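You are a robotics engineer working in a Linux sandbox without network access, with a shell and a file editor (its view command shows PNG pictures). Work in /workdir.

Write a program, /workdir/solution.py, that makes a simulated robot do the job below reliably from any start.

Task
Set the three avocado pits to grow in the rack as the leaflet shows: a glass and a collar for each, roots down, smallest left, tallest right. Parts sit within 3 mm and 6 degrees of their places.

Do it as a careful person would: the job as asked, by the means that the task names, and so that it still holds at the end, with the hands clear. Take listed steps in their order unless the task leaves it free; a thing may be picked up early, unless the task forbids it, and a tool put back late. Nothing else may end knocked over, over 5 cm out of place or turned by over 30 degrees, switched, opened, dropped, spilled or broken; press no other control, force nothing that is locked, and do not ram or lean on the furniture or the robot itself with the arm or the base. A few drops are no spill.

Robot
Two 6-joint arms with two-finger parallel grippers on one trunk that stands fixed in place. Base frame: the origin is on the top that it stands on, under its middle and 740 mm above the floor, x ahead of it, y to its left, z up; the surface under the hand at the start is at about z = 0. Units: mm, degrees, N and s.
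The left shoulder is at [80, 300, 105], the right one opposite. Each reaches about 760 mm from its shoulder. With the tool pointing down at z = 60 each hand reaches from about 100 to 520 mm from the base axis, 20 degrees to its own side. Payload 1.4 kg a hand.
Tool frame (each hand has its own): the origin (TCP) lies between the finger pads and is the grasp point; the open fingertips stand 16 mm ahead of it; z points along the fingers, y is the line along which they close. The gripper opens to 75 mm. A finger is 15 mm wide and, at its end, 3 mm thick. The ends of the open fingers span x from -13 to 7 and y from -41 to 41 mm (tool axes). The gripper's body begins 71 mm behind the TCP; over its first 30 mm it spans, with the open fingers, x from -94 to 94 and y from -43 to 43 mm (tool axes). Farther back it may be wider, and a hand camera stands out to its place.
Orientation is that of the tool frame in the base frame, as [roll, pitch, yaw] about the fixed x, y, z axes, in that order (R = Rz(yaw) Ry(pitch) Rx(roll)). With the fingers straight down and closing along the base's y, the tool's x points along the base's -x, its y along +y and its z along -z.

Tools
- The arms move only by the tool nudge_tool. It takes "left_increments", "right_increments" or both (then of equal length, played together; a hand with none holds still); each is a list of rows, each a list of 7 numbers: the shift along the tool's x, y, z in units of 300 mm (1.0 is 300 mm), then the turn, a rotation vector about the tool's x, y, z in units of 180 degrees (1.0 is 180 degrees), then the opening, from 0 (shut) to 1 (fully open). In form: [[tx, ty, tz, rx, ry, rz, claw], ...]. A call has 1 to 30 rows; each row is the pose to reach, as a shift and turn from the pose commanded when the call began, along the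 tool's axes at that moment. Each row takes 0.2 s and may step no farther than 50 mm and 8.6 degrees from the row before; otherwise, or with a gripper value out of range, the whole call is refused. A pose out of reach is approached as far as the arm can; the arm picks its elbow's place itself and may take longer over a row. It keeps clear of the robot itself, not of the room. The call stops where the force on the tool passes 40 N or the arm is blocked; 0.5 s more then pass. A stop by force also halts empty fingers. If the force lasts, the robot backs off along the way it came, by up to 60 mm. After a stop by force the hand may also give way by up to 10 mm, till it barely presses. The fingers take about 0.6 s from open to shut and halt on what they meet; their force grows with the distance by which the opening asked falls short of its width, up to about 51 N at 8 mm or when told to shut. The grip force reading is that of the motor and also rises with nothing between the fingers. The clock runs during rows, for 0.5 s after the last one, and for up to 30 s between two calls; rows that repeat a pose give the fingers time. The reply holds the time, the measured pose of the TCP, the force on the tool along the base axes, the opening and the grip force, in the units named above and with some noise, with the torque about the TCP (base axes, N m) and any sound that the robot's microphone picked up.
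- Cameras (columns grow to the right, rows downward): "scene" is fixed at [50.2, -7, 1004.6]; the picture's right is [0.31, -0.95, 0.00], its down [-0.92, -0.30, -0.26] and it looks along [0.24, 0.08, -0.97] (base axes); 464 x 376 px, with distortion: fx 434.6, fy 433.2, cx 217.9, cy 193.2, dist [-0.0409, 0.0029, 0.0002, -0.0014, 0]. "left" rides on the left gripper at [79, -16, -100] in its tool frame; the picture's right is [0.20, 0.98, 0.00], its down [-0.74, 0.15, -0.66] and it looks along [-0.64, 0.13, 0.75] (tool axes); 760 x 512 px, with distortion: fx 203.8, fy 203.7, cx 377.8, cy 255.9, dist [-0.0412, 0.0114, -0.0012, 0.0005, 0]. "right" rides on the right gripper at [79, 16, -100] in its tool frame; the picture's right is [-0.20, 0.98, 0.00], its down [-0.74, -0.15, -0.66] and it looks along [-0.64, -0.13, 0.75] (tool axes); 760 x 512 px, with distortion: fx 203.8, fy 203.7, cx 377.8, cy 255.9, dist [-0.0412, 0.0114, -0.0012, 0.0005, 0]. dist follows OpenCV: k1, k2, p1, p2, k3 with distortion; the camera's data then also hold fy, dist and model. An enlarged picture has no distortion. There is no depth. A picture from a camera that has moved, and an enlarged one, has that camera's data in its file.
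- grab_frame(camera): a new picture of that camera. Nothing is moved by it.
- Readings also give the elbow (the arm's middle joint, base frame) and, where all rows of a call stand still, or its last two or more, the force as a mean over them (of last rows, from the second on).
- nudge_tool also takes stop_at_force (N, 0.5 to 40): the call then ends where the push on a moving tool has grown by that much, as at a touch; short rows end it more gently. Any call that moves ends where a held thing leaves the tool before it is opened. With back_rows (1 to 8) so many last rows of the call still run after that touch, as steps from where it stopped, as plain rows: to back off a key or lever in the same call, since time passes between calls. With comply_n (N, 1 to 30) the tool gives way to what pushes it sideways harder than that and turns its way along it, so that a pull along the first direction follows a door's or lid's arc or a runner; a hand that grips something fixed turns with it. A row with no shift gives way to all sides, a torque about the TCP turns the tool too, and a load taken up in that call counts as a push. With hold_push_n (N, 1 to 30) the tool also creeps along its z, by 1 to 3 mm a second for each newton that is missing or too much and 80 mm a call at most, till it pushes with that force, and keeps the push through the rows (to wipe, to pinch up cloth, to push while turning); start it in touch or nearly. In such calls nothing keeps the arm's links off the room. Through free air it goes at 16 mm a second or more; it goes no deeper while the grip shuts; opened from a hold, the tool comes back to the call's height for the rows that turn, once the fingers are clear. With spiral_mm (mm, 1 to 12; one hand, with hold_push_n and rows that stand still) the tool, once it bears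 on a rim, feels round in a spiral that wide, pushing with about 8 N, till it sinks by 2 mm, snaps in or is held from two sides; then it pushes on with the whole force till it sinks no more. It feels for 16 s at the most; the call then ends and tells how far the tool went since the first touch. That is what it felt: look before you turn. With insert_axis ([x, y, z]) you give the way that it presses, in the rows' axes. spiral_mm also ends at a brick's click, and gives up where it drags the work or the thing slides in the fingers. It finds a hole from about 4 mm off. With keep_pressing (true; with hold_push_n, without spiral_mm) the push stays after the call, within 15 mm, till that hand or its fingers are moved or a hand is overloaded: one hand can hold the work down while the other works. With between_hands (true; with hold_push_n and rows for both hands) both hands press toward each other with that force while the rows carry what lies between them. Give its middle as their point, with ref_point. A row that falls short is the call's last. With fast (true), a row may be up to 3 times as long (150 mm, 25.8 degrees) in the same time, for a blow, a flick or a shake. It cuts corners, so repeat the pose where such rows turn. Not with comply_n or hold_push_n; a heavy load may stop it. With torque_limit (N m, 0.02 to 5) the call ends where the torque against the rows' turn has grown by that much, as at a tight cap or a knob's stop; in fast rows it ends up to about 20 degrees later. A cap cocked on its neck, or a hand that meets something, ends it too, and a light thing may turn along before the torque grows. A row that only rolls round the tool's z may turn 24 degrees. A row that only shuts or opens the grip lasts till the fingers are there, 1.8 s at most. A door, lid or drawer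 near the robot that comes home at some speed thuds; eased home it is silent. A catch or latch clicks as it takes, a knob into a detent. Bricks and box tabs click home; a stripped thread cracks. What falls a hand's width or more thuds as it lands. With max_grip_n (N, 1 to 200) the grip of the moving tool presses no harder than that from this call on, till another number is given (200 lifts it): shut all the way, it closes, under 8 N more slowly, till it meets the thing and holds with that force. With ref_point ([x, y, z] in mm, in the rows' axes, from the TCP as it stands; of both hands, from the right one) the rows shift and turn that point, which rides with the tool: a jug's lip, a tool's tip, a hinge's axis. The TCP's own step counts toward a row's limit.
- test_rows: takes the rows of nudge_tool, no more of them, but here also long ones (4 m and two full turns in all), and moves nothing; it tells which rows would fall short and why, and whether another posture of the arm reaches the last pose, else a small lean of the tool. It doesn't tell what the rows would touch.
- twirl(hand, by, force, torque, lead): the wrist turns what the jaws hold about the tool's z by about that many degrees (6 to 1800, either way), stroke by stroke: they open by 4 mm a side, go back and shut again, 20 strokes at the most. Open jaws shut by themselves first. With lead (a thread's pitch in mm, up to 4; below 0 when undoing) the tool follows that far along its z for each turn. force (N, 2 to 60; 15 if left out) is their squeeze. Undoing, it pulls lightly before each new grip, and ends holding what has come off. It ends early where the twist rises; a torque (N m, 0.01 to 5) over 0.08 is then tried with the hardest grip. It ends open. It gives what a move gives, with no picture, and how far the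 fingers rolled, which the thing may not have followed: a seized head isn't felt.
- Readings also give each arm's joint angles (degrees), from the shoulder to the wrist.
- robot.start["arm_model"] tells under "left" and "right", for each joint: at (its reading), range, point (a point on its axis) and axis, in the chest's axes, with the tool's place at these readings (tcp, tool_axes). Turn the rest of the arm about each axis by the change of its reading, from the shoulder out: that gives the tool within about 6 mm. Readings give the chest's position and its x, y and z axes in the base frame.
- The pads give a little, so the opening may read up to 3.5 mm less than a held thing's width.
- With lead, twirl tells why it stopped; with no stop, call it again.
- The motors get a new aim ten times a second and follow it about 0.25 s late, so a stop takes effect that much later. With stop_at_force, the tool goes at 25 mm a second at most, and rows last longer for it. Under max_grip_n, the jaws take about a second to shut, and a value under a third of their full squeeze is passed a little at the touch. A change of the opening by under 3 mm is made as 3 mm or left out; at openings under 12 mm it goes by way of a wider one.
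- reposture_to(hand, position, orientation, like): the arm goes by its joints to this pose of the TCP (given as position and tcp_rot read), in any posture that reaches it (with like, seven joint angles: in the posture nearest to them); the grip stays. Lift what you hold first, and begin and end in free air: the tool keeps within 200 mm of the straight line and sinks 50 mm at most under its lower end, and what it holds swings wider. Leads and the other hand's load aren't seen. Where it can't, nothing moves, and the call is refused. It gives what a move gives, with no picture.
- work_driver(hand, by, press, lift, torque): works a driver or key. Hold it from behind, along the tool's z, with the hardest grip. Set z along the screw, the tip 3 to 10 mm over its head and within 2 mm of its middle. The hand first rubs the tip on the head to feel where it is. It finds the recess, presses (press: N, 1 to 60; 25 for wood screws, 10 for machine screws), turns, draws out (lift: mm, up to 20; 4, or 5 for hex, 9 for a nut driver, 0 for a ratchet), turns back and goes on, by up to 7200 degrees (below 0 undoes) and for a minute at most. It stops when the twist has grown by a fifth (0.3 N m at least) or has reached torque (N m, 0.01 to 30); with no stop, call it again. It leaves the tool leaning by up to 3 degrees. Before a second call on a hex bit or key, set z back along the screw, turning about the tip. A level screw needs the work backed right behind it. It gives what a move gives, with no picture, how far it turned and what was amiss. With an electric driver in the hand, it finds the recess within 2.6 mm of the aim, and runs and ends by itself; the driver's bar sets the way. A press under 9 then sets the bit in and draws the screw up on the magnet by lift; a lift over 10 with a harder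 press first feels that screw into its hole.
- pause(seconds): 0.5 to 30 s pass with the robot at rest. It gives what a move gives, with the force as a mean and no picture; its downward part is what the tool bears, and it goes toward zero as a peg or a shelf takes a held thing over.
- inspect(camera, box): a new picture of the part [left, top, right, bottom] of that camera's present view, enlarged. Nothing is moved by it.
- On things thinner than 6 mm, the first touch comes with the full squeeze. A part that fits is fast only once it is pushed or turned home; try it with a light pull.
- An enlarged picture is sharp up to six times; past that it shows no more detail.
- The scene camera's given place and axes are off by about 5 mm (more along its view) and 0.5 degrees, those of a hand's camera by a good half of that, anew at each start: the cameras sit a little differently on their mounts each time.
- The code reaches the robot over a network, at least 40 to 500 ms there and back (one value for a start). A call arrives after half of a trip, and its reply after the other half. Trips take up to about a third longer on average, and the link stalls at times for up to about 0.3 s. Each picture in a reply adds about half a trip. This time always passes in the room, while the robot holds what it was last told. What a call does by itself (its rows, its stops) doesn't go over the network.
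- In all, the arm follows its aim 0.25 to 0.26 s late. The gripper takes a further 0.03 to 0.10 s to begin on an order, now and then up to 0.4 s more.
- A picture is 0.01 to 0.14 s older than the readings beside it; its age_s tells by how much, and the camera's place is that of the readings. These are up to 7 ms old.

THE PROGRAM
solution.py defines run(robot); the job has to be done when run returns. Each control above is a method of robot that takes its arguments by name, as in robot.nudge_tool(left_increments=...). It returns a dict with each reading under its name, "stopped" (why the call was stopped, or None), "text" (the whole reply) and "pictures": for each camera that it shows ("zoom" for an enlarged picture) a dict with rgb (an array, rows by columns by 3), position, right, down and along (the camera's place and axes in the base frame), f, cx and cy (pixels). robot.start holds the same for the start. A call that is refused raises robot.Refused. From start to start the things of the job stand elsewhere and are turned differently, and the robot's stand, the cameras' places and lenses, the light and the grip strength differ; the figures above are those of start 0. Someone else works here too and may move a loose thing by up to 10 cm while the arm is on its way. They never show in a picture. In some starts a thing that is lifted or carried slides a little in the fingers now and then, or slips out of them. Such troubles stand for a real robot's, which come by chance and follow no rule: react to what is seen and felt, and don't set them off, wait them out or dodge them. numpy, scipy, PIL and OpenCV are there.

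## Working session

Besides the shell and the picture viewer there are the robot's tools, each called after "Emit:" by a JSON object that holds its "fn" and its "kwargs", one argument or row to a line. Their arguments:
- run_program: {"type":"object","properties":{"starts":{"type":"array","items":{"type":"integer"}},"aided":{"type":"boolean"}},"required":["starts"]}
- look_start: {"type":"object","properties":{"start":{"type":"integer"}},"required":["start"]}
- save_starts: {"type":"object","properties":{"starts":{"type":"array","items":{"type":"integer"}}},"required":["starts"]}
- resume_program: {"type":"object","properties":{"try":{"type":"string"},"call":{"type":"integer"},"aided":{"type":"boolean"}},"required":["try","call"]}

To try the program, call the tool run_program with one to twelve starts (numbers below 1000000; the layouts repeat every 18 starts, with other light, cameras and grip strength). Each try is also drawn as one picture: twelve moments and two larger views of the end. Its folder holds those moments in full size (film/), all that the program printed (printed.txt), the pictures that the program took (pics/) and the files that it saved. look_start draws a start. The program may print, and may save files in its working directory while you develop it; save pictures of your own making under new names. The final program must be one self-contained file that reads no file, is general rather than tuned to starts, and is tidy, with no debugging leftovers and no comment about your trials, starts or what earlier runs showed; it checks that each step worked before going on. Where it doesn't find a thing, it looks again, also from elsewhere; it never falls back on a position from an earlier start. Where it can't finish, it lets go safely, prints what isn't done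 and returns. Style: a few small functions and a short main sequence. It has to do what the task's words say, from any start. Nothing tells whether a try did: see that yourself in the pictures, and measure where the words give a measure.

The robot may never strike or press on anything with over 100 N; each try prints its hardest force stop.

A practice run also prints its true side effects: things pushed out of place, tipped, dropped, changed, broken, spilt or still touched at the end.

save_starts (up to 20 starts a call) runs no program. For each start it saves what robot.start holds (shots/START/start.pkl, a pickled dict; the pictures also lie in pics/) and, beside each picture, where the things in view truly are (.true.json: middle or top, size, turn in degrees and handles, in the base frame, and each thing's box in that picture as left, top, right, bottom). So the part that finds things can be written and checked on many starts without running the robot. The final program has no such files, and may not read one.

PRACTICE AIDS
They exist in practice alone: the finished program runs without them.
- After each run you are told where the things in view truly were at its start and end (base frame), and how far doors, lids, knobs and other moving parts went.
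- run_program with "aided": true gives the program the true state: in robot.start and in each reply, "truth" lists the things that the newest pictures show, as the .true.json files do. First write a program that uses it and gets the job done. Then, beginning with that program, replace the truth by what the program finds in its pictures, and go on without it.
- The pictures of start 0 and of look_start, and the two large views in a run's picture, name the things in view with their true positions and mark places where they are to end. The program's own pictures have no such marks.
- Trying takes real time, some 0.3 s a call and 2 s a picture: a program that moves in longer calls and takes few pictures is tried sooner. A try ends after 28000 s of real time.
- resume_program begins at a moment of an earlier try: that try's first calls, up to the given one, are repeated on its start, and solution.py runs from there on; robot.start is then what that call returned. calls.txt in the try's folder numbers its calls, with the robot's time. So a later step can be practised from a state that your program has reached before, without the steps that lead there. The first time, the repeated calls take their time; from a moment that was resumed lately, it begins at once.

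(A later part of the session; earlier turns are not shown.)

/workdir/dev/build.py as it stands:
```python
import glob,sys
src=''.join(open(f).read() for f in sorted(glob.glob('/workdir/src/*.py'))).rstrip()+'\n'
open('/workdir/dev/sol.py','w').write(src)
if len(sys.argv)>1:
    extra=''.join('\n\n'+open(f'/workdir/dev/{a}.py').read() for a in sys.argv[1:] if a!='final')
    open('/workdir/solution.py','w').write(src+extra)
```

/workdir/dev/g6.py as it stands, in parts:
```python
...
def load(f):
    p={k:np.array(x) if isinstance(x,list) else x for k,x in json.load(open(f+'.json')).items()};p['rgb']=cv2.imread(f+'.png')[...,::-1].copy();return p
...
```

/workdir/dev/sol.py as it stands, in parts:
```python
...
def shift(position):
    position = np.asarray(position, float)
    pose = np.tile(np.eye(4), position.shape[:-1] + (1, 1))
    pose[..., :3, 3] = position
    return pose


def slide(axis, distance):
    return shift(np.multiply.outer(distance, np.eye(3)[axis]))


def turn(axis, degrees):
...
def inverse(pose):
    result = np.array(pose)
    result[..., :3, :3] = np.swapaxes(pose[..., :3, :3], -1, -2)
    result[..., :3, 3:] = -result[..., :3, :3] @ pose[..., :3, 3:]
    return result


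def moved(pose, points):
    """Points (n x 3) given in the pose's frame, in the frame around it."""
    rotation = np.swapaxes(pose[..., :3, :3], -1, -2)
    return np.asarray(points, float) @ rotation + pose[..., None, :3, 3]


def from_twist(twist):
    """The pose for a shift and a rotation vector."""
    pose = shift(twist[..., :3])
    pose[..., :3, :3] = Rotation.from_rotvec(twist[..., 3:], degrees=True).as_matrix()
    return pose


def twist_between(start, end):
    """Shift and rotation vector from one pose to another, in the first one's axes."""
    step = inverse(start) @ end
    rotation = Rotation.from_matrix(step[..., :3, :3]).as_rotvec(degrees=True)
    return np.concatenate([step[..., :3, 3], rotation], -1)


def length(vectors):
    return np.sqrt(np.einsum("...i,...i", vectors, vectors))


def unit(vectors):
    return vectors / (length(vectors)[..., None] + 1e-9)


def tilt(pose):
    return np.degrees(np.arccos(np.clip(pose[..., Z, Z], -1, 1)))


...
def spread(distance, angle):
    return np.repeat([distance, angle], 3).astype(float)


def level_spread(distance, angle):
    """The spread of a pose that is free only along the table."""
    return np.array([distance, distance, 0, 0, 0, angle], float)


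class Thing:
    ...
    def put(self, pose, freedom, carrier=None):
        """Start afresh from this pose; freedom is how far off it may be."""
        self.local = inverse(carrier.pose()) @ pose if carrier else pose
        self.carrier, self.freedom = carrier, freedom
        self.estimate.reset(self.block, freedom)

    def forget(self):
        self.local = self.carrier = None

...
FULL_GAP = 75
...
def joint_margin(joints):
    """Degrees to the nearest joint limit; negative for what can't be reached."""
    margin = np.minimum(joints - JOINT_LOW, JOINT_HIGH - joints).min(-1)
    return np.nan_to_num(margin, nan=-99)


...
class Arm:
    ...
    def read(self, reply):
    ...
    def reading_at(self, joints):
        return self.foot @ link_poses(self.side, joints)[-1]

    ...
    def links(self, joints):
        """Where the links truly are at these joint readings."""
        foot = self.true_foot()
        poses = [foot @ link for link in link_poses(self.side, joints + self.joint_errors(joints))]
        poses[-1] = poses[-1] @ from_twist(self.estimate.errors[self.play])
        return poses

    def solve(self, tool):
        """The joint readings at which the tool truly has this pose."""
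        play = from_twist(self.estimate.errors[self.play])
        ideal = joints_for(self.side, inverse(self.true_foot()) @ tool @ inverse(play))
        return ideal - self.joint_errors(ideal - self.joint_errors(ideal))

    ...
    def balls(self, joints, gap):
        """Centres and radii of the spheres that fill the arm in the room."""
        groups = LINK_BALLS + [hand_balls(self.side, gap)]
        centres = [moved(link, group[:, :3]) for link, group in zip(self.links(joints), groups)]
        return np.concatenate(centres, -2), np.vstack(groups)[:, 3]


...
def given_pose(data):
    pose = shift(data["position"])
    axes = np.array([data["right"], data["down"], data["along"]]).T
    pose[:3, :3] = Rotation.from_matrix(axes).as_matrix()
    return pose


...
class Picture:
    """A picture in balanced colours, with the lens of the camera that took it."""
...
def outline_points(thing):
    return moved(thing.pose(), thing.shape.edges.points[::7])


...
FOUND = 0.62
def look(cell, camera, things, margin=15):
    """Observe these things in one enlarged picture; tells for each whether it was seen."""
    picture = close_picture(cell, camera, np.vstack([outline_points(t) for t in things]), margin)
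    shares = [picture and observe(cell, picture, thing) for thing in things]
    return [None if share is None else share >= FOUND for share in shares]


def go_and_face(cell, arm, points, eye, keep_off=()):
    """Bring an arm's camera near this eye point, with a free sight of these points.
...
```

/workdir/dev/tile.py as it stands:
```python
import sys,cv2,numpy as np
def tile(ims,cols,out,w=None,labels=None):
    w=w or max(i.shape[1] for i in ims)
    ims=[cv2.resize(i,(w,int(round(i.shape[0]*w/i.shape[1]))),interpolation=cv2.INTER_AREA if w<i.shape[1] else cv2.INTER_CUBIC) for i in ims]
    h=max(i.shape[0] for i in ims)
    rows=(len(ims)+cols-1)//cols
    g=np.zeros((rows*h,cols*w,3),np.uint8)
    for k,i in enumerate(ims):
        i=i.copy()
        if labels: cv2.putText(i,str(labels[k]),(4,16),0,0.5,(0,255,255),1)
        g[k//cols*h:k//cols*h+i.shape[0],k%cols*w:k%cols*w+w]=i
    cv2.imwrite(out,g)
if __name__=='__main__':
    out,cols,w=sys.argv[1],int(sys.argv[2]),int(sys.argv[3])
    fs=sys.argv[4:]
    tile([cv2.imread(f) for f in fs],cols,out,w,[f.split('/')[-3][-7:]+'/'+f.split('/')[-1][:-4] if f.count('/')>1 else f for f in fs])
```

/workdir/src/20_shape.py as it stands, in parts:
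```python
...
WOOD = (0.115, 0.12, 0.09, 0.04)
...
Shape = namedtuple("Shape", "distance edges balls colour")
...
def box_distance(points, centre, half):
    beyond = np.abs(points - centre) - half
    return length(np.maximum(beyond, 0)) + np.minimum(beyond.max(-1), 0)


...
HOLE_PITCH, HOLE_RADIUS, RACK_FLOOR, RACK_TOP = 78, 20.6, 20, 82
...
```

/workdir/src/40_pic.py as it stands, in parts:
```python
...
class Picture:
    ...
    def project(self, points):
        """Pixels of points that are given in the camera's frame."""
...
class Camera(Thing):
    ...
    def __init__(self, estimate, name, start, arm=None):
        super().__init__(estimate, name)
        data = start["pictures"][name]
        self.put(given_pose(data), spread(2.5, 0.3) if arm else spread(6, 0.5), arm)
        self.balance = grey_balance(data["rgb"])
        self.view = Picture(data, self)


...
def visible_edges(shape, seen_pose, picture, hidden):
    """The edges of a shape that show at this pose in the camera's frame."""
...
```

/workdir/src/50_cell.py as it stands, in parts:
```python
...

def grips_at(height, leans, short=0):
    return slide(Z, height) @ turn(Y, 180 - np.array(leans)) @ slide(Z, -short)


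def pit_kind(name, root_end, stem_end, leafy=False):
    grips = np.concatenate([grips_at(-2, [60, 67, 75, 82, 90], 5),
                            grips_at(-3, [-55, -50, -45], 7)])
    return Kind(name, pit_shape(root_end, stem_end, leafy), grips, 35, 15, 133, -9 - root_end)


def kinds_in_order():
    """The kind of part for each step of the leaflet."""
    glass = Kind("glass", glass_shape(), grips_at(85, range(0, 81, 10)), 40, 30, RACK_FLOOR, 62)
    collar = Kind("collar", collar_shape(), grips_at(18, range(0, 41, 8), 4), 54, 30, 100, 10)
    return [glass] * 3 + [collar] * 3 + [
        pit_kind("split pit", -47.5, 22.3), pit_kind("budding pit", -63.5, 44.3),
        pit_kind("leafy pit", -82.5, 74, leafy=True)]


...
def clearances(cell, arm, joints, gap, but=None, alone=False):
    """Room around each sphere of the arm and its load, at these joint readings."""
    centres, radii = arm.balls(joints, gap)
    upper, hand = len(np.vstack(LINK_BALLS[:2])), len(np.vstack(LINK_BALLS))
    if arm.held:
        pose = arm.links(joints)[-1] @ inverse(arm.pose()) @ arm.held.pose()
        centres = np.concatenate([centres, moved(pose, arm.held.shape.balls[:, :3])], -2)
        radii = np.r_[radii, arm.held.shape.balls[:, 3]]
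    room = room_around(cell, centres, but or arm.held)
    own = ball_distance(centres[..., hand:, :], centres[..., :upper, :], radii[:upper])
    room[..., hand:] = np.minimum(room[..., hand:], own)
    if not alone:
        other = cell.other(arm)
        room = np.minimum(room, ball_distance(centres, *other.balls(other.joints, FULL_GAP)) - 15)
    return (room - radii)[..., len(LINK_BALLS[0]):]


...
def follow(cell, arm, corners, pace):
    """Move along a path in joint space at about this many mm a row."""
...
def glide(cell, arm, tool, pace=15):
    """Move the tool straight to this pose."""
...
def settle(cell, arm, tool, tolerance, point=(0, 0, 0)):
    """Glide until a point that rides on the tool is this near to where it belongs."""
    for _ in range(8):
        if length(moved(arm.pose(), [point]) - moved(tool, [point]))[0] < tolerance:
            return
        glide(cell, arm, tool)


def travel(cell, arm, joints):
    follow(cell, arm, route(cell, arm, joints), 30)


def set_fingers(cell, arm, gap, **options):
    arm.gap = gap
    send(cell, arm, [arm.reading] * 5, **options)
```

View /workdir/view/a.png

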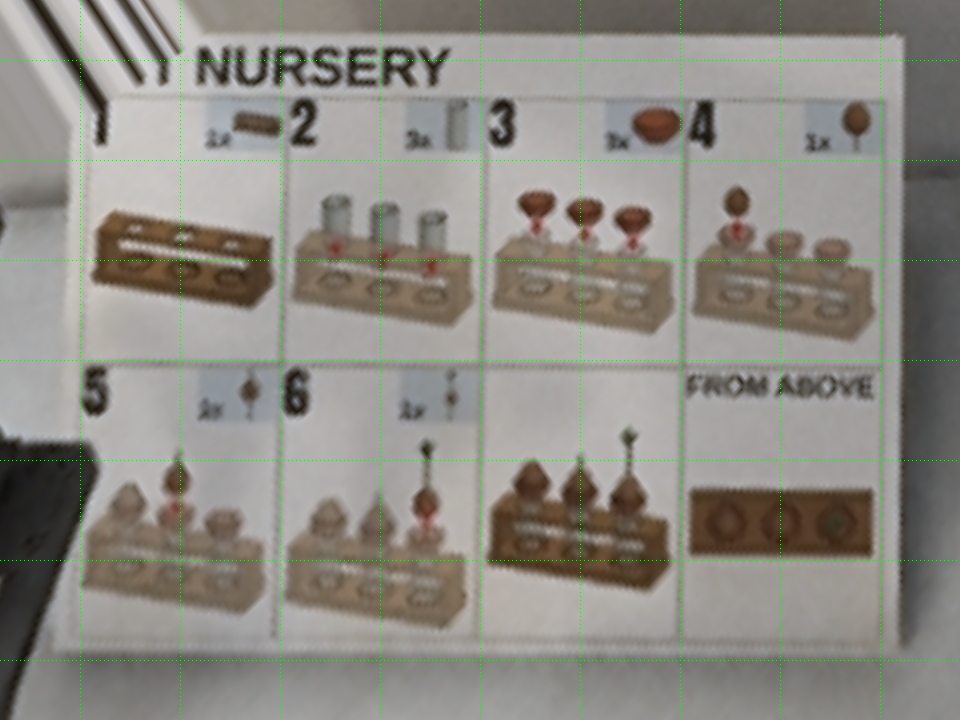

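```bash
cd /workdir && cat >> src/20_shape.py <<'E'
def leaflet_shape():
    """A slanted board on a prop; the origin is in the middle of its lower edge."""
    slant = turn(X, -30)

    def distance(points):
        return box_distance(moved(inverse(slant), points), (0, 60, 153), (210, 60, 153))
    heights = [197, 187, 184, 180, 44, 36, 56, 66]
    drawings = [(x + step, 0, z) for x, z in zip([-150, -50, 50, 150] * 2, heights)
                for step in (-30, 0, 30)]
    return Shape(distance, None, np.c_[moved(slant, drawings), np.full(24, 16)], WOOD)


E
sed -i 's/spread(2.5, 0.3) if arm else spread(6, 0.5)/spread(2.5, 0.3) if arm else spread(8, 0.5)/' src/40_pic.py
cat > src/80_job.py <<'E'
# --------------------------------------------------------------- choosing grips

AZIMUTHS = turn(Z, np.arange(0, 360, 10))
STANDOFF, HOVER, LIFT = 65, 30, 60


def place_of(cell, kind, step):
    return cell.rack.pose() @ shift((HOLE_PITCH * (step % 3 - 1), 0, kind.seat))


def stance_costs(cell, arm, part, tools, gap):
    """How tight it is to pass through all these tool poses; inf where it can't be done."""
    joints = arm.solve(np.array(tools))
    margin = joint_margin(joints).min(0)
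    able, costs = margin > 2, np.full(margin.shape, np.inf)
    room = clearances(cell, arm, joints[:, able], gap, part, alone=True).min(0)
    costs[able] = np.where(room.min(-1) > 0, np.exp(-room / 10).sum(-1) + 40 / margin[able], np.inf)
    return costs


def picking_costs(cell, arm, part, tools):
    passed = [tools, tools @ slide(Z, -STANDOFF / 2), tools @ slide(Z, -STANDOFF),
              slide(Z, LIFT) @ tools]
    return stance_costs(cell, arm, part, passed, min(part.kind.width + 22, FULL_GAP))


def placing_costs(cell, arm, part, tools):
    passed = [tools, slide(Z, part.kind.depth + HOVER) @ tools, backed_off(tools)]
    return stance_costs(cell, arm, part, passed, part.kind.width + 14)


def backed_off(tool):
    return slide(Z, 15) @ tool @ slide(Z, -55)


def choose_grip(cell, part, place):
    """The arm, the grip on the part as it lies, and the tool pose at its place."""
    options = []
    for arm in cell.arms:
        grips = AZIMUTHS[:, None] @ part.kind.grips
        picking = picking_costs(cell, arm, part, part.pose() @ grips)
        placing = placing_costs(cell, arm, part, place @ grips)
        totals = picking.min(0) + placing.min(0)
        best = np.argmin(totals)
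        options.append((totals[best], arm, grips[np.argmin(picking[:, best]), best],
                        place @ grips[np.argmin(placing[:, best]), best]))
    cost, *choice = min(options, key=lambda option: option[0])
    if cost == np.inf:
        raise Setback(f"no grip takes the {part.name} to its place")
    return choice


# ---------------------------------------------------------- picking and placing

def pick(cell, arm, part, grip):
    kind = part.kind
    arm.gap = min(kind.width + 22, FULL_GAP)
    travel(cell, arm, arm.solve(part.pose() @ grip @ slide(Z, -STANDOFF)))
    for short, tolerance in ((35, 3), (6, 1.5)):
        if not look(cell, arm.camera, [part])[0]:
            part.forget()
            raise Setback(f"the {part.name} isn't where it was")
        settle(cell, arm, part.pose() @ grip @ slide(Z, -short), tolerance)
    settle(cell, arm, part.pose() @ grip, 1)
    set_fingers(cell, arm, 0, max_grip_n=kind.force)
    if abs(arm.felt_gap - kind.width) > 6:
        raise Setback(f"the fingers missed the {part.name}")
    in_hand = inverse(arm.pose()) @ part.pose()
    centring = slide(Y, -moved(in_hand, [grip[:3, 3]])[0, Y])
    part.put(arm.pose() @ centring @ in_hand, np.array([2, 1, 2, 3, 4, 3]), arm)
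    arm.held = part
    glide(cell, arm, slide(Z, LIFT) @ arm.pose())


def look_all_round(cell, arm, things):
    cameras = [arm.camera, cell.other(arm).camera, cell.scene]
    return [look(cell, camera, things) for camera in cameras]


def put_in(cell, arm, part, step):
    kind = part.kind

    def tool_for(height, azimuth):
        grip = inverse(part.pose()) @ arm.pose()
        return place_of(cell, kind, step) @ slide(Z, height) @ azimuth @ grip

    look_all_round(cell, arm, [part])
    costs = placing_costs(cell, arm, part, tool_for(2, AZIMUTHS))
    if costs.min() == np.inf:
        raise Setback(f"the {part.name} can't be placed as it is held")
    azimuth = AZIMUTHS[np.argmin(costs)]
    travel(cell, arm, arm.solve(tool_for(kind.depth + HOVER, azimuth)))
    tip = moved(inverse(arm.pose()) @ part.pose(), [(0, 0, part.shape.edges.points[:, Z].min())])[0]
    for height in (8, 3):
        look_all_round(cell, arm, [cell.rack, part])
        settle(cell, arm, tool_for(kind.depth + height, azimuth), 0.5, tip)
    insert(cell, arm, part, tool_for(0, azimuth))
    set_fingers(cell, arm, kind.width + 14)
    arm.held = None
    part.put(place_of(cell, kind, step), spread(2, 3), cell.rack)
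    glide(cell, arm, backed_off(arm.pose()))
    look_all_round(cell, arm, [cell.rack, part])


def insert(cell, arm, part, seated):
    start = arm.pose()
    way = twist_between(start, slide(Z, -2) @ seated)
    line = start @ from_twist(np.outer(np.linspace(0, 1, int(length(way) / 4) + 2)[1:], way))
    send(cell, arm, arm.reading_at(arm.solve(line)), stop_at_force=15)


def do_step(cell, part, step):
    arm, grip, placed = choose_grip(cell, part, place_of(cell, part.kind, step))
    picked, placed = arm.solve(np.array([part.pose() @ grip, slide(Z, part.kind.depth) @ placed]))
    target = moved(place_of(cell, part.kind, step) @ slide(Z, part.kind.depth), part.shape.balls[:, :3])
    other = cell.other(arm)
    middle = target.mean(0)
    sight = (arm.links(placed)[-1] @ arm.camera.local)[:3, 3] - middle
    across = unit(np.cross(sight, (0, 0, 1)))
    across *= np.sign(across @ (other.foot[:3, 3] - middle))
    go_and_face(cell, other, target, middle + 280 * across + (0, 0, 120),
                np.linspace(picked, placed, 5))
    pick(cell, arm, part, grip)
    put_in(cell, arm, part, step)


E
python3 - <<'E'
p='/workdir/src/50_cell.py';s=open(p).read()
s=s.replace("    if arm.held:\n        pose = arm.links","    if arm.held and not alone:\n        pose = arm.links")
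open(p,'w').write(s)
E
cat > dev/hooks.py <<'E'
# ---- development hooks
import pickle as _pk, time as _time, os as _os, traceback as _tb, sys as _sys
np.set_printoptions(precision=1, suppress=True, linewidth=170)
_LOG = open('log.txt', 'w'); _N = [0]; _TRUTH = {}; _T0 = _time.time(); _CELL = []; _SIM = [0]
_os.makedirs('ov', exist_ok=True); _os.makedirs('st', exist_ok=True)
def log(*a): print('%4.0f/%3.0f/%4.0f' % (_time.time() - _T0, _time.process_time(), _SIM[0]), *a, file=_LOG, flush=True)
def _state(cell):
    names = {id(t): i for i, t in enumerate(_all(cell) + cell.arms)}
    return dict(e=cell.estimate.errors.copy(), c=cell.estimate.covariance.copy(),
                things=[(t.local, t.freedom, names.get(id(t.carrier))) for t in _all(cell)],
                arms=[(a.reading, a.joints, a.felt_gap, a.gap, names.get(id(a.held))) for a in cell.arms])
def _all(cell): return [cell.scene, cell.arms[0].camera, cell.arms[1].camera, cell.rack, cell.leaflet] + cell.parts
class _Robot:
    def __init__(s, r):
        s.r = r; s.start = r.start; s.Refused = r.Refused; s.truth = r.start.get('truth')
        _pk.dump(r.start, open('st/start.pkl', 'wb'))
    def __getattr__(s, name):
        def call(**kw):
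            reply = getattr(s.r, name)(**kw); _N[0] += 1
            if reply.get('time_s'): _SIM[0] = reply['time_s']
            if reply.get('pictures'):
                s.truth = reply.get('truth')
                data = dict(list(reply['pictures'].values())[0]); data.pop('rgb')
                _pk.dump(dict(state=_state(_CELL[0]), data=data, cam=kw['camera'], truth=s.truth), open('st/%03d.pkl' % _N[0], 'wb'))
            else:
                odd = {k: v for k, v in reply.items() if v is not None and not k.startswith(('left_', 'right_', 'chest', 'text', 'time_s', 'pictures', 'truth'))}
                if odd: log('   #%d' % _N[0], odd)
            return reply
        return call
_Cell = Cell
def Cell(robot):
    _CELL.append(_Cell(_Robot(robot))); return _CELL[0]
_send = send
def send(cell, arm, readings, **o):
    r = _send(cell, arm, readings, **o)
    log('  #%d' % _N[0], arm.name[0], _sys._getframe(2).f_code.co_name, len(readings), 'at', arm.pose()[:3, 3], 'err', (arm.reading - readings[-1])[:3, 3], 'F', arm.force, 'gap', arm.felt_gap, o or '')
    return r
_fit = fit_outline; _FITS = []
def fit_outline(picture, shape, pose, prior, hidden):
    f = _fit(picture, shape, pose, prior, hidden); _FITS.append((f, pose, hidden)); return f
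_observe = observe
def truth_of(cell, thing):
    c = moved(thing.pose(), [(0, 0, {'glass': 45, 'collar': 12, 'rack': 41, 'split pit': -12.6, 'budding pit': -9.6, 'leafy pit': 6.7}[thing.name])])[0]
    ts = [t for t in cell.robot.truth or [] if thing.name.split()[0] in t['name']]
    if not ts: return ''
    t = min(ts, key=lambda t: length(t['centre'] - c))
    return 'est-true %s tilt %.1f/%s' % (c - t['centre'], tilt(thing.pose()), t['tilt'])
def observe(cell, picture, thing):
    _FITS.clear(); share = _observe(cell, picture, thing)
    f, pose, hidden = max(_FITS, key=lambda t: t[0].share)
    log('   #%d' % _N[0], picture.camera.name[0], thing.name, 'share', ['%.2f' % t[0].share for t in _FITS], 'n', f.count, 'off', f.offset, truth_of(cell, thing))
    if not hasattr(picture, 'ov'): picture.ov = np.clip(picture.rgb, 0, 255).astype(np.uint8)[..., ::-1].copy(); picture.n = _N[0]
    if f.count:
        pose = pose @ from_twist(f.offset); e = visible_edges(thing.shape, pose, picture, hidden)
        for p in picture.project(moved(pose, e.points)): cv2.circle(picture.ov, tuple(np.rint(p).astype(int)), 1, (255, 0, 0) if f.share >= FOUND else (0, 0, 255), -1)
    cv2.imwrite('ov/%03d_%s.jpg' % (picture.n, picture.camera.name[0]), picture.ov)
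    return share
_Setback = Setback
class Setback(_Setback):
    def __init__(s, *a):
        super().__init__(*a); log('SETBACK', *a); _pk.dump(dict(state=_state(_CELL[0])), open('st/%03d_setback.pkl' % _N[0], 'wb'))
E
cat > dev/aided.py <<'E'
def run(robot):
    cell = Cell(robot)
    import json
    lay = min(range(18), key=lambda s: length(np.subtract(_pk.load(open(f'/workdir/shots/{s}/start.pkl', 'rb'))['pictures']['scene']['position'], robot.start['pictures']['scene']['position'])))
    ts = {(t['name'], tuple(t['centre'])): t for t in robot.start['truth']}.values()
    for t in ts:
        if 'rack' in t['name']: cell.rack.put(shift(t['centre'][:2] + [0]) @ turn(Z, t['yaw']), level_spread(.4, .4)); cell.rack.freedom = level_spread(4, 2)
        for p in cell.parts:
            if not p.known and p.name.split()[0] in t['name']:
                k = p.name.split()[0]
                if 'avoc' in t['name']:
                    yaw = dict(leafy=-101.4, budding=-58.2, split=-86.7)[k]; off = dict(leafy=-6.7, budding=9.6, split=12.6)[k]
                    p.put(shift(t['centre'][:2] + [17.5]) @ turn(Z, yaw) @ turn(Y, 90) @ slide(Z, off), np.array([4, 4, .5, 2, 2, 6]))
                else: p.put(shift(t['centre'][:2] + [0]), np.array([4, 4, .2, .2, .2, 0]))
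                break
    cell.leaflet.put(shift([480, 0, 0]) @ turn(Z, -90), spread(0, 0))
    try:
        look(cell, cell.scene, [cell.rack], 40)
        pts = outline_points(cell.rack)[::8]
        for arm in cell.arms:
            follow(cell, arm, np.array([arm.joints, arm.joints + (0, -35, 10, -10, 0, 0)]), 30)
        for arm in cell.arms:
            for eye in [(330, 150, 330), (150, 130, 200), (250, 330, 420)]:
                go_and_face(cell, arm, pts, np.array(eye) * (1, arm.side, 1))
                look(cell, arm.camera, [cell.rack], 60)
        for step, part in enumerate(cell.parts):
            log('STEP', step, part.name)
            do_step(cell, part, step)
    except Exception:
        log(_tb.format_exc())
E
python3 dev/build.py hooks aided; cat > dev/mock.py <<'E'
"""Kinematic mock: checks the program's logic without pictures."""
import sys,pickle,json,time,os
s=sys.argv[1]
st=pickle.load(open(f'/workdir/shots/{s}/start.pkl','rb'));st['truth']=json.load(open(f'/workdir/shots/{s}/pics/000_scene.true.json'))['things']
os.makedirs('/tmp/m',exist_ok=True);os.chdir('/tmp/m');exec(open('/workdir/solution.py').read())
class R:
    start=st;n=0;Refused=ValueError;r={k:v for k,v in st.items() if k.startswith(('left','right'))}
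    def nudge_tool(s,**k):
        R.n+=1;h='left' if 'left_increments' in k else 'right';rows=np.array(k[h+'_increments']);assert len(rows)<=30
        T=shift(s.r[h+'_position']);T[:3,:3]=Rotation.from_euler('xyz',s.r[h+'_tcp_rot'],degrees=True).as_matrix()
        P=from_twist(np.vstack([np.zeros(6),rows[:,:6]*spread(300,180)]));d=twist_between(P[:-1],P[1:]);assert length(d[:,:3]).max()<50 and length(d[:,3:]).max()<8.6
        T=T@P[-1];s.r[h+'_position']=T[:3,3];s.r[h+'_tcp_rot']=Rotation.from_matrix(T[:3,:3]).as_euler('xyz',degrees=True)
        if rows[-1,6]: s.r[h+'_finger_gap']=rows[-1,6]*75
        elif 'max_grip_n' in k: s.r[h+'_finger_gap']-=22
        return dict(s.r,stopped=None)
    def grab_frame(s,camera): return st
    def inspect(s,camera,box): return {'pictures':{'zoom':st['pictures'][camera]}}
def observe(*a): return 1
t=time.time();run(R());print(R.n,time.time()-t)
E
python3 dev/mock.py 0; grep -v "  #" /tmp/m/log.txt | tail -30
```

```text
86 7.016848564147949
   3/  3/   0 STEP 0 glass
   3/  3/   0 STEP 1 glass
   4/  4/   0 STEP 2 glass
   5/  5/   0 STEP 3 collar
   6/  6/   0 STEP 4 collar
   6/  6/   0 STEP 5 collar
   7/  7/   0 STEP 6 split pit
   7/  7/   0 SETBACK no grip takes the split pit to its place
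   7/  7/   0 Traceback (most recent call last):
  File "<string>", line 1172, in run
  File "<string>", line 1068, in do_step
  File "<string>", line 1004, in choose_grip
Setback: no grip takes the split pit to its place
```

```bash
cd /workdir && python3 - <<'E'
p='/workdir/src/50_cell.py';s=open(p).read()
s=s.replace('''def grips_at(height, leans, short=0):
    return slide(Z, height) @ turn(Y, 180 - np.array(leans)) @ slide(Z, -short)''','''def grips_at(height, leans, contact=(0, 0, 0)):
    """Tool poses that bring a point between the pads to this height on a part's axis."""
    return slide(Z, height) @ turn(Y, 180 - np.array(leans)) @ inverse(shift(contact))''')
s=s.replace("grips_at(-2, [60, 67, 75, 82, 90], 5)","grips_at(-3, [60, 67, 75, 82, 90], (1.5, 0, 8))").replace("grips_at(-3, [-55, -50, -45], 7)","grips_at(-3, [-55, -50, -45], (-4, 0, 8))")
s=s.replace("35, 15, 133, -9 - root_end","35, 15, 135, -11 - root_end").replace("range(0, 41, 8), 4)","range(0, 41, 8), (-2, 0, 4))")
open(p,'w').write(s)
E
python3 dev/build.py hooks aided;python3 dev/mock.py 0; grep -v "  #" /tmp/m/log.txt | tail -8
```

```text
127 10.655992031097412
   3/  3/   0 STEP 1 glass
   4/  4/   0 STEP 2 glass
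   5/  5/   0 STEP 3 collar
   6/  6/   0 STEP 4 collar
   6/  7/   0 STEP 5 collar
   8/  8/   0 STEP 6 split pit
   9/  8/   0 STEP 7 budding pit
  10/  9/   0 STEP 8 leafy pit
```

Emit:
{"fn": "run_program", "kwargs": {
  "starts": [0],
  "aided": true
}}

```text
start 0: the program ran to its end; ended at 197 s after 126 calls; force stops 0; side effects: none; picture: runs/007_start0/film.png
truly, at the start (base frame, mm): sprouting rack middle [273.0, -29.0, 41.0], turned 13.0 degrees; tall glass middle [347.0, 177.0, 45.0], turned 158.0 degrees; pit collar middle [263.0, 96.0, 12.0], turned -77.0 degrees; tall glass middle [548.0, 304.0, 45.0], turned -79.0 degrees; pit collar middle [267.0, 223.0, 12.0], turned -121.0 degrees; tall glass middle [422.0, 251.0, 45.0], turned 50.0 degrees; pit collar middle [277.0, 319.0, 12.0], turned -72.0 degrees; split avocado pit middle [238.0, -180.0, 17.0], turned 18.0 degrees; budding avocado pit middle [154.0, -191.0, 17.0], turned 49.0 degrees; leafy avocado pit middle [403.0, -209.0, 17.0], turned 35.0 degrees; red cup middle [342.0, 424.0, 23.0], turned -90.0 degrees; cup lid middle [432.0, 420.0, 11.0], turned -90.0 degrees; cup lid middle [252.0, 416.0, 11.0], turned -90.0 degrees; purple cup middle [432.0, 513.0, 23.0], turned -90.0 degrees; white cup middle [342.0, 513.0, 23.0], turned -90.0 degrees; cup lid middle [252.0, 509.0, 11.0], turned -90.0 degrees
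truly, at the end (base frame, mm): sprouting rack middle [273.0, -29.0, 41.0], turned 13.0 degrees; tall glass middle [196.0, -46.0, 65.0], turned 179.0 degrees; pit collar middle [263.0, 96.0, 12.0], turned -77.0 degrees; tall glass middle [300.0, -45.0, 102.0], turned -123.0 degrees; pit collar middle [267.0, 223.0, 12.0], turned -121.0 degrees; tall glass middle [348.0, -12.0, 68.0], turned 62.0 degrees; pit collar middle [277.0, 319.0, 12.0], turned -72.0 degrees; split avocado pit middle [238.0, -180.0, 17.0], turned 18.0 degrees; leafy avocado pit middle [403.0, -209.0, 17.0], turned 35.0 degrees; pit nursery leaflet middle [562.0, 27.0, 133.0], turned -90.0 degrees; cup lid middle [252.0, 416.0, 11.0], turned -90.0 degrees; red cup middle [342.0, 424.0, 23.0], turned -90.0 degrees; cup lid middle [432.0, 420.0, 11.0], turned -90.0 degrees; cup lid middle [252.0, 509.0, 11.0], turned -90.0 degrees
```

```bash
cd /workdir && grep -v " travel " runs/007_start0/log.txt | sed 's/  */ /g' | cut -c1-170 | head -105; tail -5 runs/007_start0/log.txt
```

```text
 1/ 1/ 0 #1 s rack share ['0.91'] n 151 off [-4.1 -6. 8.6 -0.4 0.2 -0. ] est-true [-0. 0. -0.] tilt 0.0/0
 2/ 1/ 3 #2 {"left joints allow a turn about the tool's z of": [120.0, -120.0]}
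 2/ 1/ 3 #2 l run 7 at [354. 297.8 268.9] err [-0.4 -0.1 0.3] F [ 1.5 -0.5 1.1] gap 74.9 
 4/ 1/ 5 #3 {"right joints allow a turn about the tool's z of": [120.0, -120.0]}
 4/ 1/ 5 #3 r run 7 at [ 351.9 -298.2 273.4] err [-0.6 -0. -0. ] F [-0.1 -0.2 -0.8] gap 74.9 
 7/ 1/ 10 #4 {"left joints allow a turn about the tool's z of": [210.0, -30.0]}
 8/ 1/ 10 #5 l rack share ['1.00'] n 231 off [-0.2 -1.2 -6.3 -0.4 -1.6 -1. ] est-true [-0. -0. 0.] tilt 0.0/0
 10/ 2/ 13 #6 {"left joints allow a turn about the tool's z of": [200.0, -60.0]}
 11/ 2/ 13 #7 l rack share ['0.99'] n 269 off [ 1.6 -0.3 0.3 -0. 0.2 0.3] est-true [-0. -0. 0.] tilt 0.0/0
 14/ 2/ 18 #8 {"left joints allow a turn about the tool's z of": [110.0, -140.0]}
 17/ 2/ 22 #9 {"left joints allow a turn about the tool's z of": [30.0, -190.0]}
 18/ 2/ 22 #10 l rack share ['0.99'] n 289 off [ 4.5 -7.6 10.7 -1.1 -0.4 0.7] est-true [-0. -0. 0.] tilt 0.0/0
 21/ 3/ 27 #11 {"right joints allow a turn about the tool's z of": [50.0, -190.0]}
 22/ 3/ 27 #12 r rack share ['0.95'] n 243 off [ 5.2 1.6 0.8 0.3 0.2 -2. ] est-true [-0.1 -0. -0. ] tilt 0.0/0
 24/ 3/ 31 #13 {"right joints allow a turn about the tool's z of": [110.0, -140.0]}
 25/ 4/ 31 #14 r rack share ['0.96'] n 178 off [ 1.8 4.4 5. 0.8 -0.4 -0.1] est-true [-0.1 -0. -0. ] tilt 0.0/0
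 27/ 4/ 34 #15 {"right joints allow a turn about the tool's z of": [110.0, -140.0]}
 28/ 4/ 34 #16 r rack share ['0.95'] n 201 off [ 0.7 -0.8 -0.3 -0.1 -0. -0.3] est-true [-0.1 -0. -0. ] tilt 0.0/0
 28/ 4/ 34 STEP 0 glass
 32/ 5/ 40 #17 {"left joints allow a turn about the tool's z of": [210.0, -50.0]}
 35/ 5/ 44 #18 {"right joints allow a turn about the tool's z of": [120.0, -110.0]}
 36/ 5/ 44 #19 r glass share ['0.85', '0.84', '0.84'] n 182 off [ 7.7 13.4 0.9 0.8 0.2 0.1] est-true [ 6.7 10.7 -0. ] tilt 0.1/0
 37/ 5/ 46 #20 {"right joints allow a turn about the tool's z of": [120.0, -110.0]}
 37/ 5/ 46 #20 r glide 4 at [345.3 162.5 106.8] err [ 0.6 0.1 -0.7] F [ 0. -0.3 0.1] gap 61.9 
 38/ 5/ 46 #21 r glass share ['0.82', '0.79', '0.79'] n 182 off [-0.3 -1.8 1.3 -0.8 -2.2 0. ] est-true [ 4.6 10. -0. ] tilt 0.1/0
 39/ 5/ 48 #22 {"right joints allow a turn about the tool's z of": [120.0, -110.0]}
 39/ 5/ 48 #22 r glide 3 at [350.5 182.4 88.7] err [ 0.6 -0.2 -0.3] F [-1.3 -1.6 0.1] gap 61.9 
 40/ 5/ 49 #23 {"right joints allow a turn about the tool's z of": [120.0, -110.0]}
 40/ 5/ 49 #23 r glide 2 at [351.6 186.9 85.4] err [ 0.1 -0.1 0.3] F [-1.8 -1.9 -0.3] gap 61.9 
 43/ 5/ 52 #24 {"right joints allow a turn about the tool's z of": [120.0, -110.0]}
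 43/ 5/ 52 #24 r pick 5 at [351.7 187.4 84.5] err [ 0.1 0.5 -0.8] F [-0.3 -0.7 0.1] gap 37.7 {'max_grip_n': 30}
 45/ 5/ 54 #25 {"right joints allow a turn about the tool's z of": [120.0, -110.0]}
 45/ 5/ 54 #25 r glide 6 at [351. 186.5 141.4] err [-0.6 -0.8 -3.5] F [ 0.1 0.9 -1.7] gap 37.7 
 46/ 5/ 54 #26 r glass share ['0.89'] n 168 off [ 0.2 2.5 2.2 9.4 -4.5 3.9] est-true [2.9 4.8 2.4] tilt 9.9/1
 48/ 6/ 54 #27 l glass share ['0.67', '0.87'] n 97 off [ -0.2 -12.1 5.4 -9.1 -1.3 -0. ] est-true [3.1 7.6 3.4] tilt 4.4/1
 49/ 6/ 54 #28 s glass share ['0.00'] n 0 off [0. 0. 0. 0. 0. 0.] est-true [3.1 7.6 2.4] tilt 4.4/1
 53/ 6/ 58 #29 {"right joints allow a turn about the tool's z of": [160.0, -90.0]}
 55/ 6/ 58 #30 r rack share ['0.78', '0.78', '0.78'] n 197 off [ 0.5 -2.3 1.8 0.3 0.1 -0.3] est-true [-0.2 -0.1 -0. ] tilt 0.0/0
 55/ 6/ 58 #30 r glass share ['0.83', '0.83', '0.79'] n 157 off [-1.8 -1.2 -0.4 -0.2 3.5 0.3] est-true [-0. 9.1 -0.5] tilt 3.3/5
 57/ 6/ 58 #31 l rack share ['0.91'] n 246 off [ 3.2 7.6 -5.1 1.1 0.5 0.9] est-true [1.4 2.5 0. ] tilt 0.0/0
 57/ 7/ 58 #31 l glass share ['0.88'] n 123 off [-2.2 -8.8 1.8 -0.5 1. 1. ] est-true [1.2 7.8 0.3] tilt 4.6/5
 58/ 7/ 58 #32 s rack share ['0.90'] n 123 off [-2.2 -4.6 -1. 0. -0.1 -0.4] est-true [0. 0.3 0. ] tilt 0.0/0
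 58/ 7/ 58 #32 s glass share ['0.57', '0.57', '0.00'] n 14 off [-0.2 1. -0.1 0. -0. 0. ] est-true [1.1 6.2 0.4] tilt 4.6/5
 60/ 7/ 62 #33 {"right joints allow a turn about the tool's z of": [150.0, -90.0]}
 60/ 7/ 62 #33 r glide 3 at [196. -40.7 170.6] err [-0.5 -0.8 -1.1] F [0.9 0.5 0. ] gap 37.7 
 62/ 7/ 63 #34 {"right joints allow a turn about the tool's z of": [150.0, -90.0]}
 62/ 7/ 63 #34 r glide 2 at [196.1 -40. 171.4] err [-0.5 -0.1 -0.2] F [ 0.7 0.6 -0.8] gap 37.7 
 63/ 7/ 63 #35 r rack share ['0.75', '0.75', '0.75'] n 203 off [-1.1 -0.1 0.2 0.1 0.1 0.3] est-true [-0.3 0.2 -0. ] tilt 0.0/0
 63/ 8/ 63 #35 r glass share ['0.77', '0.95'] n 167 off [-2.2 -5.5 -0.3 -1.3 -0.3 0.4] est-true [0.6 0.8 0.3] tilt 1.6/2
 65/ 8/ 63 #36 l rack share ['0.86'] n 246 off [ 2.4 5.1 -1.6 0.5 -0.1 0.4] est-true [0.4 2.5 0. ] tilt 0.0/0
 65/ 8/ 63 #36 l glass share ['0.88'] n 140 off [ 1.4 -1.9 -0.4 -0.8 0.5 -0.2] est-true [1.3 0.8 0.4] tilt 2.0/2
 66/ 8/ 63 #37 s rack share ['0.90'] n 125 off [-0.3 -2.6 -0.1 -0.1 -0.1 -0.1] est-true [-0.2 0.1 0. ] tilt 0.0/0
 67/ 8/ 63 #37 s glass share ['0.00'] n 0 off [0. 0. 0. 0. 0. 0.] est-true [ 1.1 -0.7 0.9] tilt 2.0/2
 68/ 8/ 66 #38 {"right joints allow a turn about the tool's z of": [150.0, -90.0]}
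 68/ 8/ 66 #38 r glide 2 at [197.5 -36.3 167.2] err [ 0.4 -0.6 0. ] F [0.9 0.2 0.2] gap 37.7 
 69/ 8/ 67 #39 {"right joints allow a turn about the tool's z of": [150.0, -90.0]}
 69/ 8/ 67 #39 r glide 2 at [197. -35.6 167.1] err [-0.2 0.2 -0.1] F [ 0. 0.2 -0.9] gap 37.7 
 75/ 8/ 72 #40 {"right joints allow a turn about the tool's z of": [150.0, -90.0]}
 75/ 8/ 72 #40 r put_in 17 at [196.6 -33.5 103.1] err [-0.4 2. 2.9] F [-1. -2.4 6.8] gap 37.7 {'stop_at_force': 15}
 77/ 8/ 74 #41 {"right joints allow a turn about the tool's z of": [150.0, -90.0]}
 77/ 8/ 74 #41 r put_in 5 at [197.7 -33.3 101.6] err [ 1.1 0.2 -1.5] F [-1.3 -1.5 -0.7] gap 53.6 
 79/ 8/ 76 #42 {"right joints allow a turn about the tool's z of": [160.0, -80.0]}
 79/ 8/ 76 #42 r glide 6 at [197.7 -74.7 151.3] err [-0.3 0.4 -0.8] F [0.1 1.1 0. ] gap 53.6 
 80/ 8/ 76 #43 r rack share ['0.60', '0.60', '0.60'] n 303 off [-0. -1.7 0.2 -0. 0. 0.1] est-true [-0.2 0.1 0. ] tilt 0.0/0
 80/ 8/ 76 #43 r glass share ['0.97'] n 146 off [-0.2 -1.2 -0.2 0.2 -0.1 -1.3] est-true [ 0.9 -1.6 -0.2] tilt 0.2/0
 81/ 9/ 76 #44 l rack share ['0.83', '0.83', '0.83'] n 246 off [ 0.1 0.2 0. 0. -0. -0. ] est-true [-0.2 0.1 0. ] tilt 0.0/0
 82/ 9/ 76 #44 l glass share ['0.96'] n 115 off [-0.8 1.7 -0. 0.1 0.3 0.3] est-true [ 0.4 -0.7 -0.5] tilt 0.2/0
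 82/ 9/ 76 #45 s rack share ['0.90'] n 123 off [ 0. -0.1 -0.5 -0. 0. 0. ] est-true [-0.2 -0. -0. ] tilt 0.0/0
 83/ 9/ 76 #45 s glass share ['0.81', '0.94'] n 89 off [ 3.1 5.7 0.3 3.7 -1.7 -0.1] est-true [ 2. 1.3 -0.4] tilt 2.5/0
 83/ 9/ 76 STEP 1 glass
 86/ 10/ 82 #46 {"right joints allow a turn about the tool's z of": [20.0, -120.0]}
 89/ 10/ 87 #47 {"left joints allow a turn about the tool's z of": [100.0, -140.0]}
 91/ 10/ 87 #48 l glass share ['0.82', '0.81', '0.82'] n 182 off [14.6 1.9 -1.4 0.1 0.1 -0.2] est-true [11.1 0.9 -0. ] tilt 0.0/0
 92/ 10/ 89 #49 {"left joints allow a turn about the tool's z of": [100.0, -140.0]}
 92/ 10/ 89 #49 l glide 4 at [533.2 313.9 106.6] err [-0.7 -0.1 -0.9] F [-1.3 0.1 0. ] gap 61.9 
 93/ 10/ 89 #50 l glass share ['0.83', '0.81', '0.80'] n 182 off [-2. -0.7 1.9 0. -0.4 0.2] est-true [ 9.5 0.4 -0. ] tilt 0.1/0
 94/ 10/ 91 #51 {"left joints allow a turn about the tool's z of": [100.0, -140.0]}
 94/ 10/ 91 #51 l glide 3 at [553.6 305.7 89.4] err [ 0.5 -0.2 0.4] F [-1.6 -0.3 -0.4] gap 61.9 
 95/ 10/ 92 #52 {"left joints allow a turn about the tool's z of": [100.0, -140.0]}
 95/ 10/ 92 #52 l glide 2 at [558.6 304.5 86. ] err [1.1 0.1 1. ] F [-2. 0.1 -0.3] gap 61.9 
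 96/ 10/ 94 #53 {"left joints allow a turn about the tool's z of": [100.0, -140.0]}
 96/ 10/ 94 #53 l glide 2 at [557.4 304.4 84.5] err [-0.1 -0. -0.5] F [-0.2 0.6 -0.1] gap 61.9 
 99/ 10/ 96 #54 {"left joints allow a turn about the tool's z of": [100.0, -140.0]}
 99/ 10/ 96 #54 l pick 5 at [557.2 304.3 84.3] err [-0.2 -0.1 -0.3] F [ 0.1 -0.2 -0.2] gap 36.9 {'max_grip_n': 30}
 101/ 10/ 98 #55 {"left joints allow a turn about the tool's z of": [100.0, -140.0]}
 101/ 10/ 98 #55 l glide 5 at [556. 304. 141.1] err [-1.1 -0.3 -3.6] F [ 1.2 0.4 -1.6] gap 36.9 
 102/ 10/ 98 #56 l glass share ['0.95'] n 169 off [ 1.7 0.2 2. -2.7 -10.4 3.4] est-true [2.4 1.9 2.1] tilt 10.3/1
 104/ 11/ 98 #57 r glass share ['0.89'] n 157 off [-8.3 4. -6. 3.9 6.7 -0.5] est-true [ 6. -0.6 2.4] tilt 4.5/1
 105/ 11/ 98 #58 s glass share ['0.98'] n 81 off [-7.4 5.7 -3.9 0. -0.1 -0.1] est-true [-0.9 2.5 1.2] tilt 5.1/1
 112/ 11/ 104 #59 {"left joints allow a turn about the tool's z of": [140.0, -100.0]}
 113/ 12/ 104 #60 l rack share ['0.74', '0.74', '0.74'] n 124 off [-0.4 3.7 -0.3 0.4 0.1 0.8] est-true [-0.1 0.1 0. ] tilt 0.0/0
 114/ 12/ 104 #60 l glass share ['0.89'] n 159 off [ 1.1 -0.7 2.3 -2.7 4.5 2.4] est-true [ 8. -3.2 0.2] tilt 4.4/6
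 115/ 12/ 104 #61 r rack share ['0.73', '0.73', '0.73'] n 185 off [ 3.9 2.4 -2.3 1.1 0.2 -0.1] est-true [2.8 0.4 0. ] tilt 0.0/0
 116/ 12/ 104 #61 r glass share ['0.62', '0.97'] n 145 off [-5.2 4.7 -0.1 -1.1 1. 1.4] est-true [ 7.5 -1.5 0.2] tilt 5.1/6
 117/ 13/ 104 #62 s rack share ['0.85', '0.86', '0.85'] n 79 off [ 3.2 2.4 -0.5 1. -1.3 0.4] est-true [ 0.3 -0.1 0. ] tilt 0.0/0
 117/ 13/ 104 #62 s glass share ['0.00'] n 0 off [0. 0. 0. 0. 0. 0.] est-true [ 6.4 -1. 0.2] tilt 4.7/6
 120/ 13/ 108 #63 {"left joints allow a turn about the tool's z of": [140.0, -100.0]}
 120/ 13/ 108 #63 l glide 3 at [280.4 -36.5 170.6] err [ 1.2 -0.8 -0. ] F [ 1. -1.3 -0.5] gap 36.9 
 121/ 13/ 109 #64 {"left joints allow a turn about the tool's z of": [140.0, -100.0]}
 121/ 13/ 109 #64 l glide 2 at [280. -34.7 169.8] err [ 0.7 1. -0.8] F [ 0.6 -1.8 -0.4] gap 36.9 
 123/ 13/ 111 #65 {"left joints allow a turn about the tool's z of": [140.0, -100.0]}
 123/ 13/ 111 #65 l glide 2 at [277.8 -36.3 170.4] err [-1.5 -0.4 -0.1] F [ 1.8 -0.9 -0.3] gap 36.9 
 124/ 13/ 112 #66 {"left joints allow a turn about the tool's z of": [140.0, -100.0]}
 124/ 13/ 112 #66 l glide 2 at [279.6 -35.8 171. ] err [ 0.3 -0. 0.5] F [-0.3 1.2 -1.1] gap 36.9 
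 125/ 13/ 113 #67 {"left joints allow a turn about the tool's z of": [140.0, -100.0]}
    ~~~~^^^^^^^^^^^^^^^^^^^^^^^
  File "solution.py", line 1018, in pick
    raise Setback(f"the {part.name} isn't where it was")
<run_path>.Setback: the collar isn't where it was
```

```bash
cd /workdir && cat > dev/rp.py <<'E'
"""Load recorded pictures and states of a run."""
import pickle,glob,os,sys,json
import sol
from sol import *
from tile import tile
np.set_printoptions(precision=2,suppress=True,linewidth=170)
def allof(cell): return [cell.scene, cell.arms[0].camera, cell.arms[1].camera, cell.rack, cell.leaflet] + cell.parts
class Run:
    def __init__(s,d):
        s.d='/workdir/runs/'+d;s.start=pickle.load(open(s.d+'/st/start.pkl','rb'));s.cell=Cell(s)
        s.ns=sorted(int(os.path.basename(f)[:-4]) for f in glob.glob(s.d+'/st/*[0-9].pkl'))
    def rec(s,n): return pickle.load(open(s.d+'/st/%s.pkl'%(n if isinstance(n,str) else '%03d'%n),'rb'))
    def restore(s,n):
        r=s.rec(n);st=r['state'];c=s.cell;A=allof(c)+c.arms
        if len(st['e'])==len(c.estimate.errors): c.estimate.errors,c.estimate.covariance=st['e'],st['c']
        for t,(l,f,k) in zip(A,st['things']): t.local,t.freedom,t.carrier=l,f,None if k is None else A[k]
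        for a,v in zip(c.arms,st['arms']): a.reading,a.joints,a.felt_gap,a.gap=v[:4];a.held=None if v[4] is None else A[v[4]]
        return r
    def picture(s,n):
        r=s.rec(n);d=dict(r['data']);d['rgb']=cv2.imread(glob.glob(s.d+'/pics/%03d_*.png'%n)[0])[...,::-1]
        return Picture(d,[c for c in allof(s.cell) if c.name==r['cam']][0])
E
cat > dev/c3.py <<'E'
from rp import *
R=Run('007_start0')
for n in R.ns[:16]:
    r=R.restore(n)
    if r['cam']=='scene': continue
    a=R.cell.arms[r['cam']=='right']
    print(n,r['cam'][0],twist_between(a.reading@a.camera.local,given_pose(r['data'])),a.joints.round(),round(r['data']['f']))
R.restore(R.ns[-1]);E=R.cell.estimate
for a in R.cell.arms: print(*[E.errors[b] for b in(a.foot_errors,a.offsets,a.sag,a.camera.block)],E.errors[a.gains]*100)
print(r['data'])
E
python3 dev/c3.py; python3 dev/tile.py view/a.png 3 620 runs/007_start0/ov/0{10,19,21,26,30,31}_*.jpg
```

```text
5 l [ 0.95 -0.84 -0.03  0.06 -0.04  0.02] [  7.   2. 104.  76.  53.  84.] 404
7 l [ 0.45 -0.73  0.15 -0.04 -0.06  0.1 ] [  4. -12. 130.  67.  41.  58.] 374
10 l [ 1.01 -0.02  0.72  0.04 -0.    0.15] [ 40. -34.  87.  79.  79. -80.] 508
12 r [-0.59  1.16  0.69  0.07 -0.03  0.02] [  2.   6. 106.  68.  54.  64.] 345
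14 r [ 0.84  0.84 -0.3   0.12 -0.   -0.  ] [ 18. -21. 113.  55.  62.  15.] 338
16 r [ 0.51  0.97 -0.28  0.12  0.    0.04] [ -2. -16. 104.  71.  37.  15.] 354
19 r [ 2.08  0.55  0.2   0.15 -0.02  0.04] [55. 18. 94. 17. 78. -6.] 648
21 r [ 2.05  1.25 -0.04  0.06 -0.01  0.03] [56. 27. 86. 16. 78. -7.] 573
26 r [ 1.92  1.32 -0.32  0.11  0.    0.05] [58. 32. 71. 27. 81. -7.] 475
27 l [ 0.46 -0.71  0.14 -0.02 -0.02  0.1 ] [ 84. -30. 105.  73. 109.  65.] 1186
30 r [ 2.33  0.89  0.3   0.09 -0.01  0.01] [ 48. -20. 114.  48.  58. -28.] 331
31 l [ 0.46 -0.71  0.14 -0.03 -0.02  0.1 ] [ 84. -30. 105.  73. 109.  65.] 603
35 r [ 2.45  1.14  0.33  0.12 -0.06 -0.01] [ 52. -24. 122.  40.  62. -27.] 323
[ 0.28 -2.1   0.87  0.46 -0.27  0.32] [-0.99 -0.47  0.89  1.03 -0.5   0.28] [ 0.    0.03 -0.04  0.46  0.37  0.  ] [ 3.4  -1.45 -4.11 -0.21  0.05  0.07] [ 0.16  0.19 -0.07 -0.24 -0.19  0.02]
[ 3.13 -0.39  0.29 -0.49 -0.33 -0.05] [-0.13  0.31 -0.27  1.25  0.05 -2.45] [ 0.   -0.03  0.08  0.05 -0.17  0.  ] [ 0.76  0.15  0.19 -0.02  0.33 -0.16] [-0.14  0.08 -0.29 -0.17  0.13  0.07]
{'position': array([ 174.7, -164.5,  182.4]), 'right': array([-0.98,  0.13,  0.14]), 'down': array([ 0.14, -0.02,  0.99]), 'along': array([ 0.14,  0.99, -0.  ]), 'f': 322.7, 'cx': 557.1, 'cy': 418.8, 'age_s': 0.112}
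```

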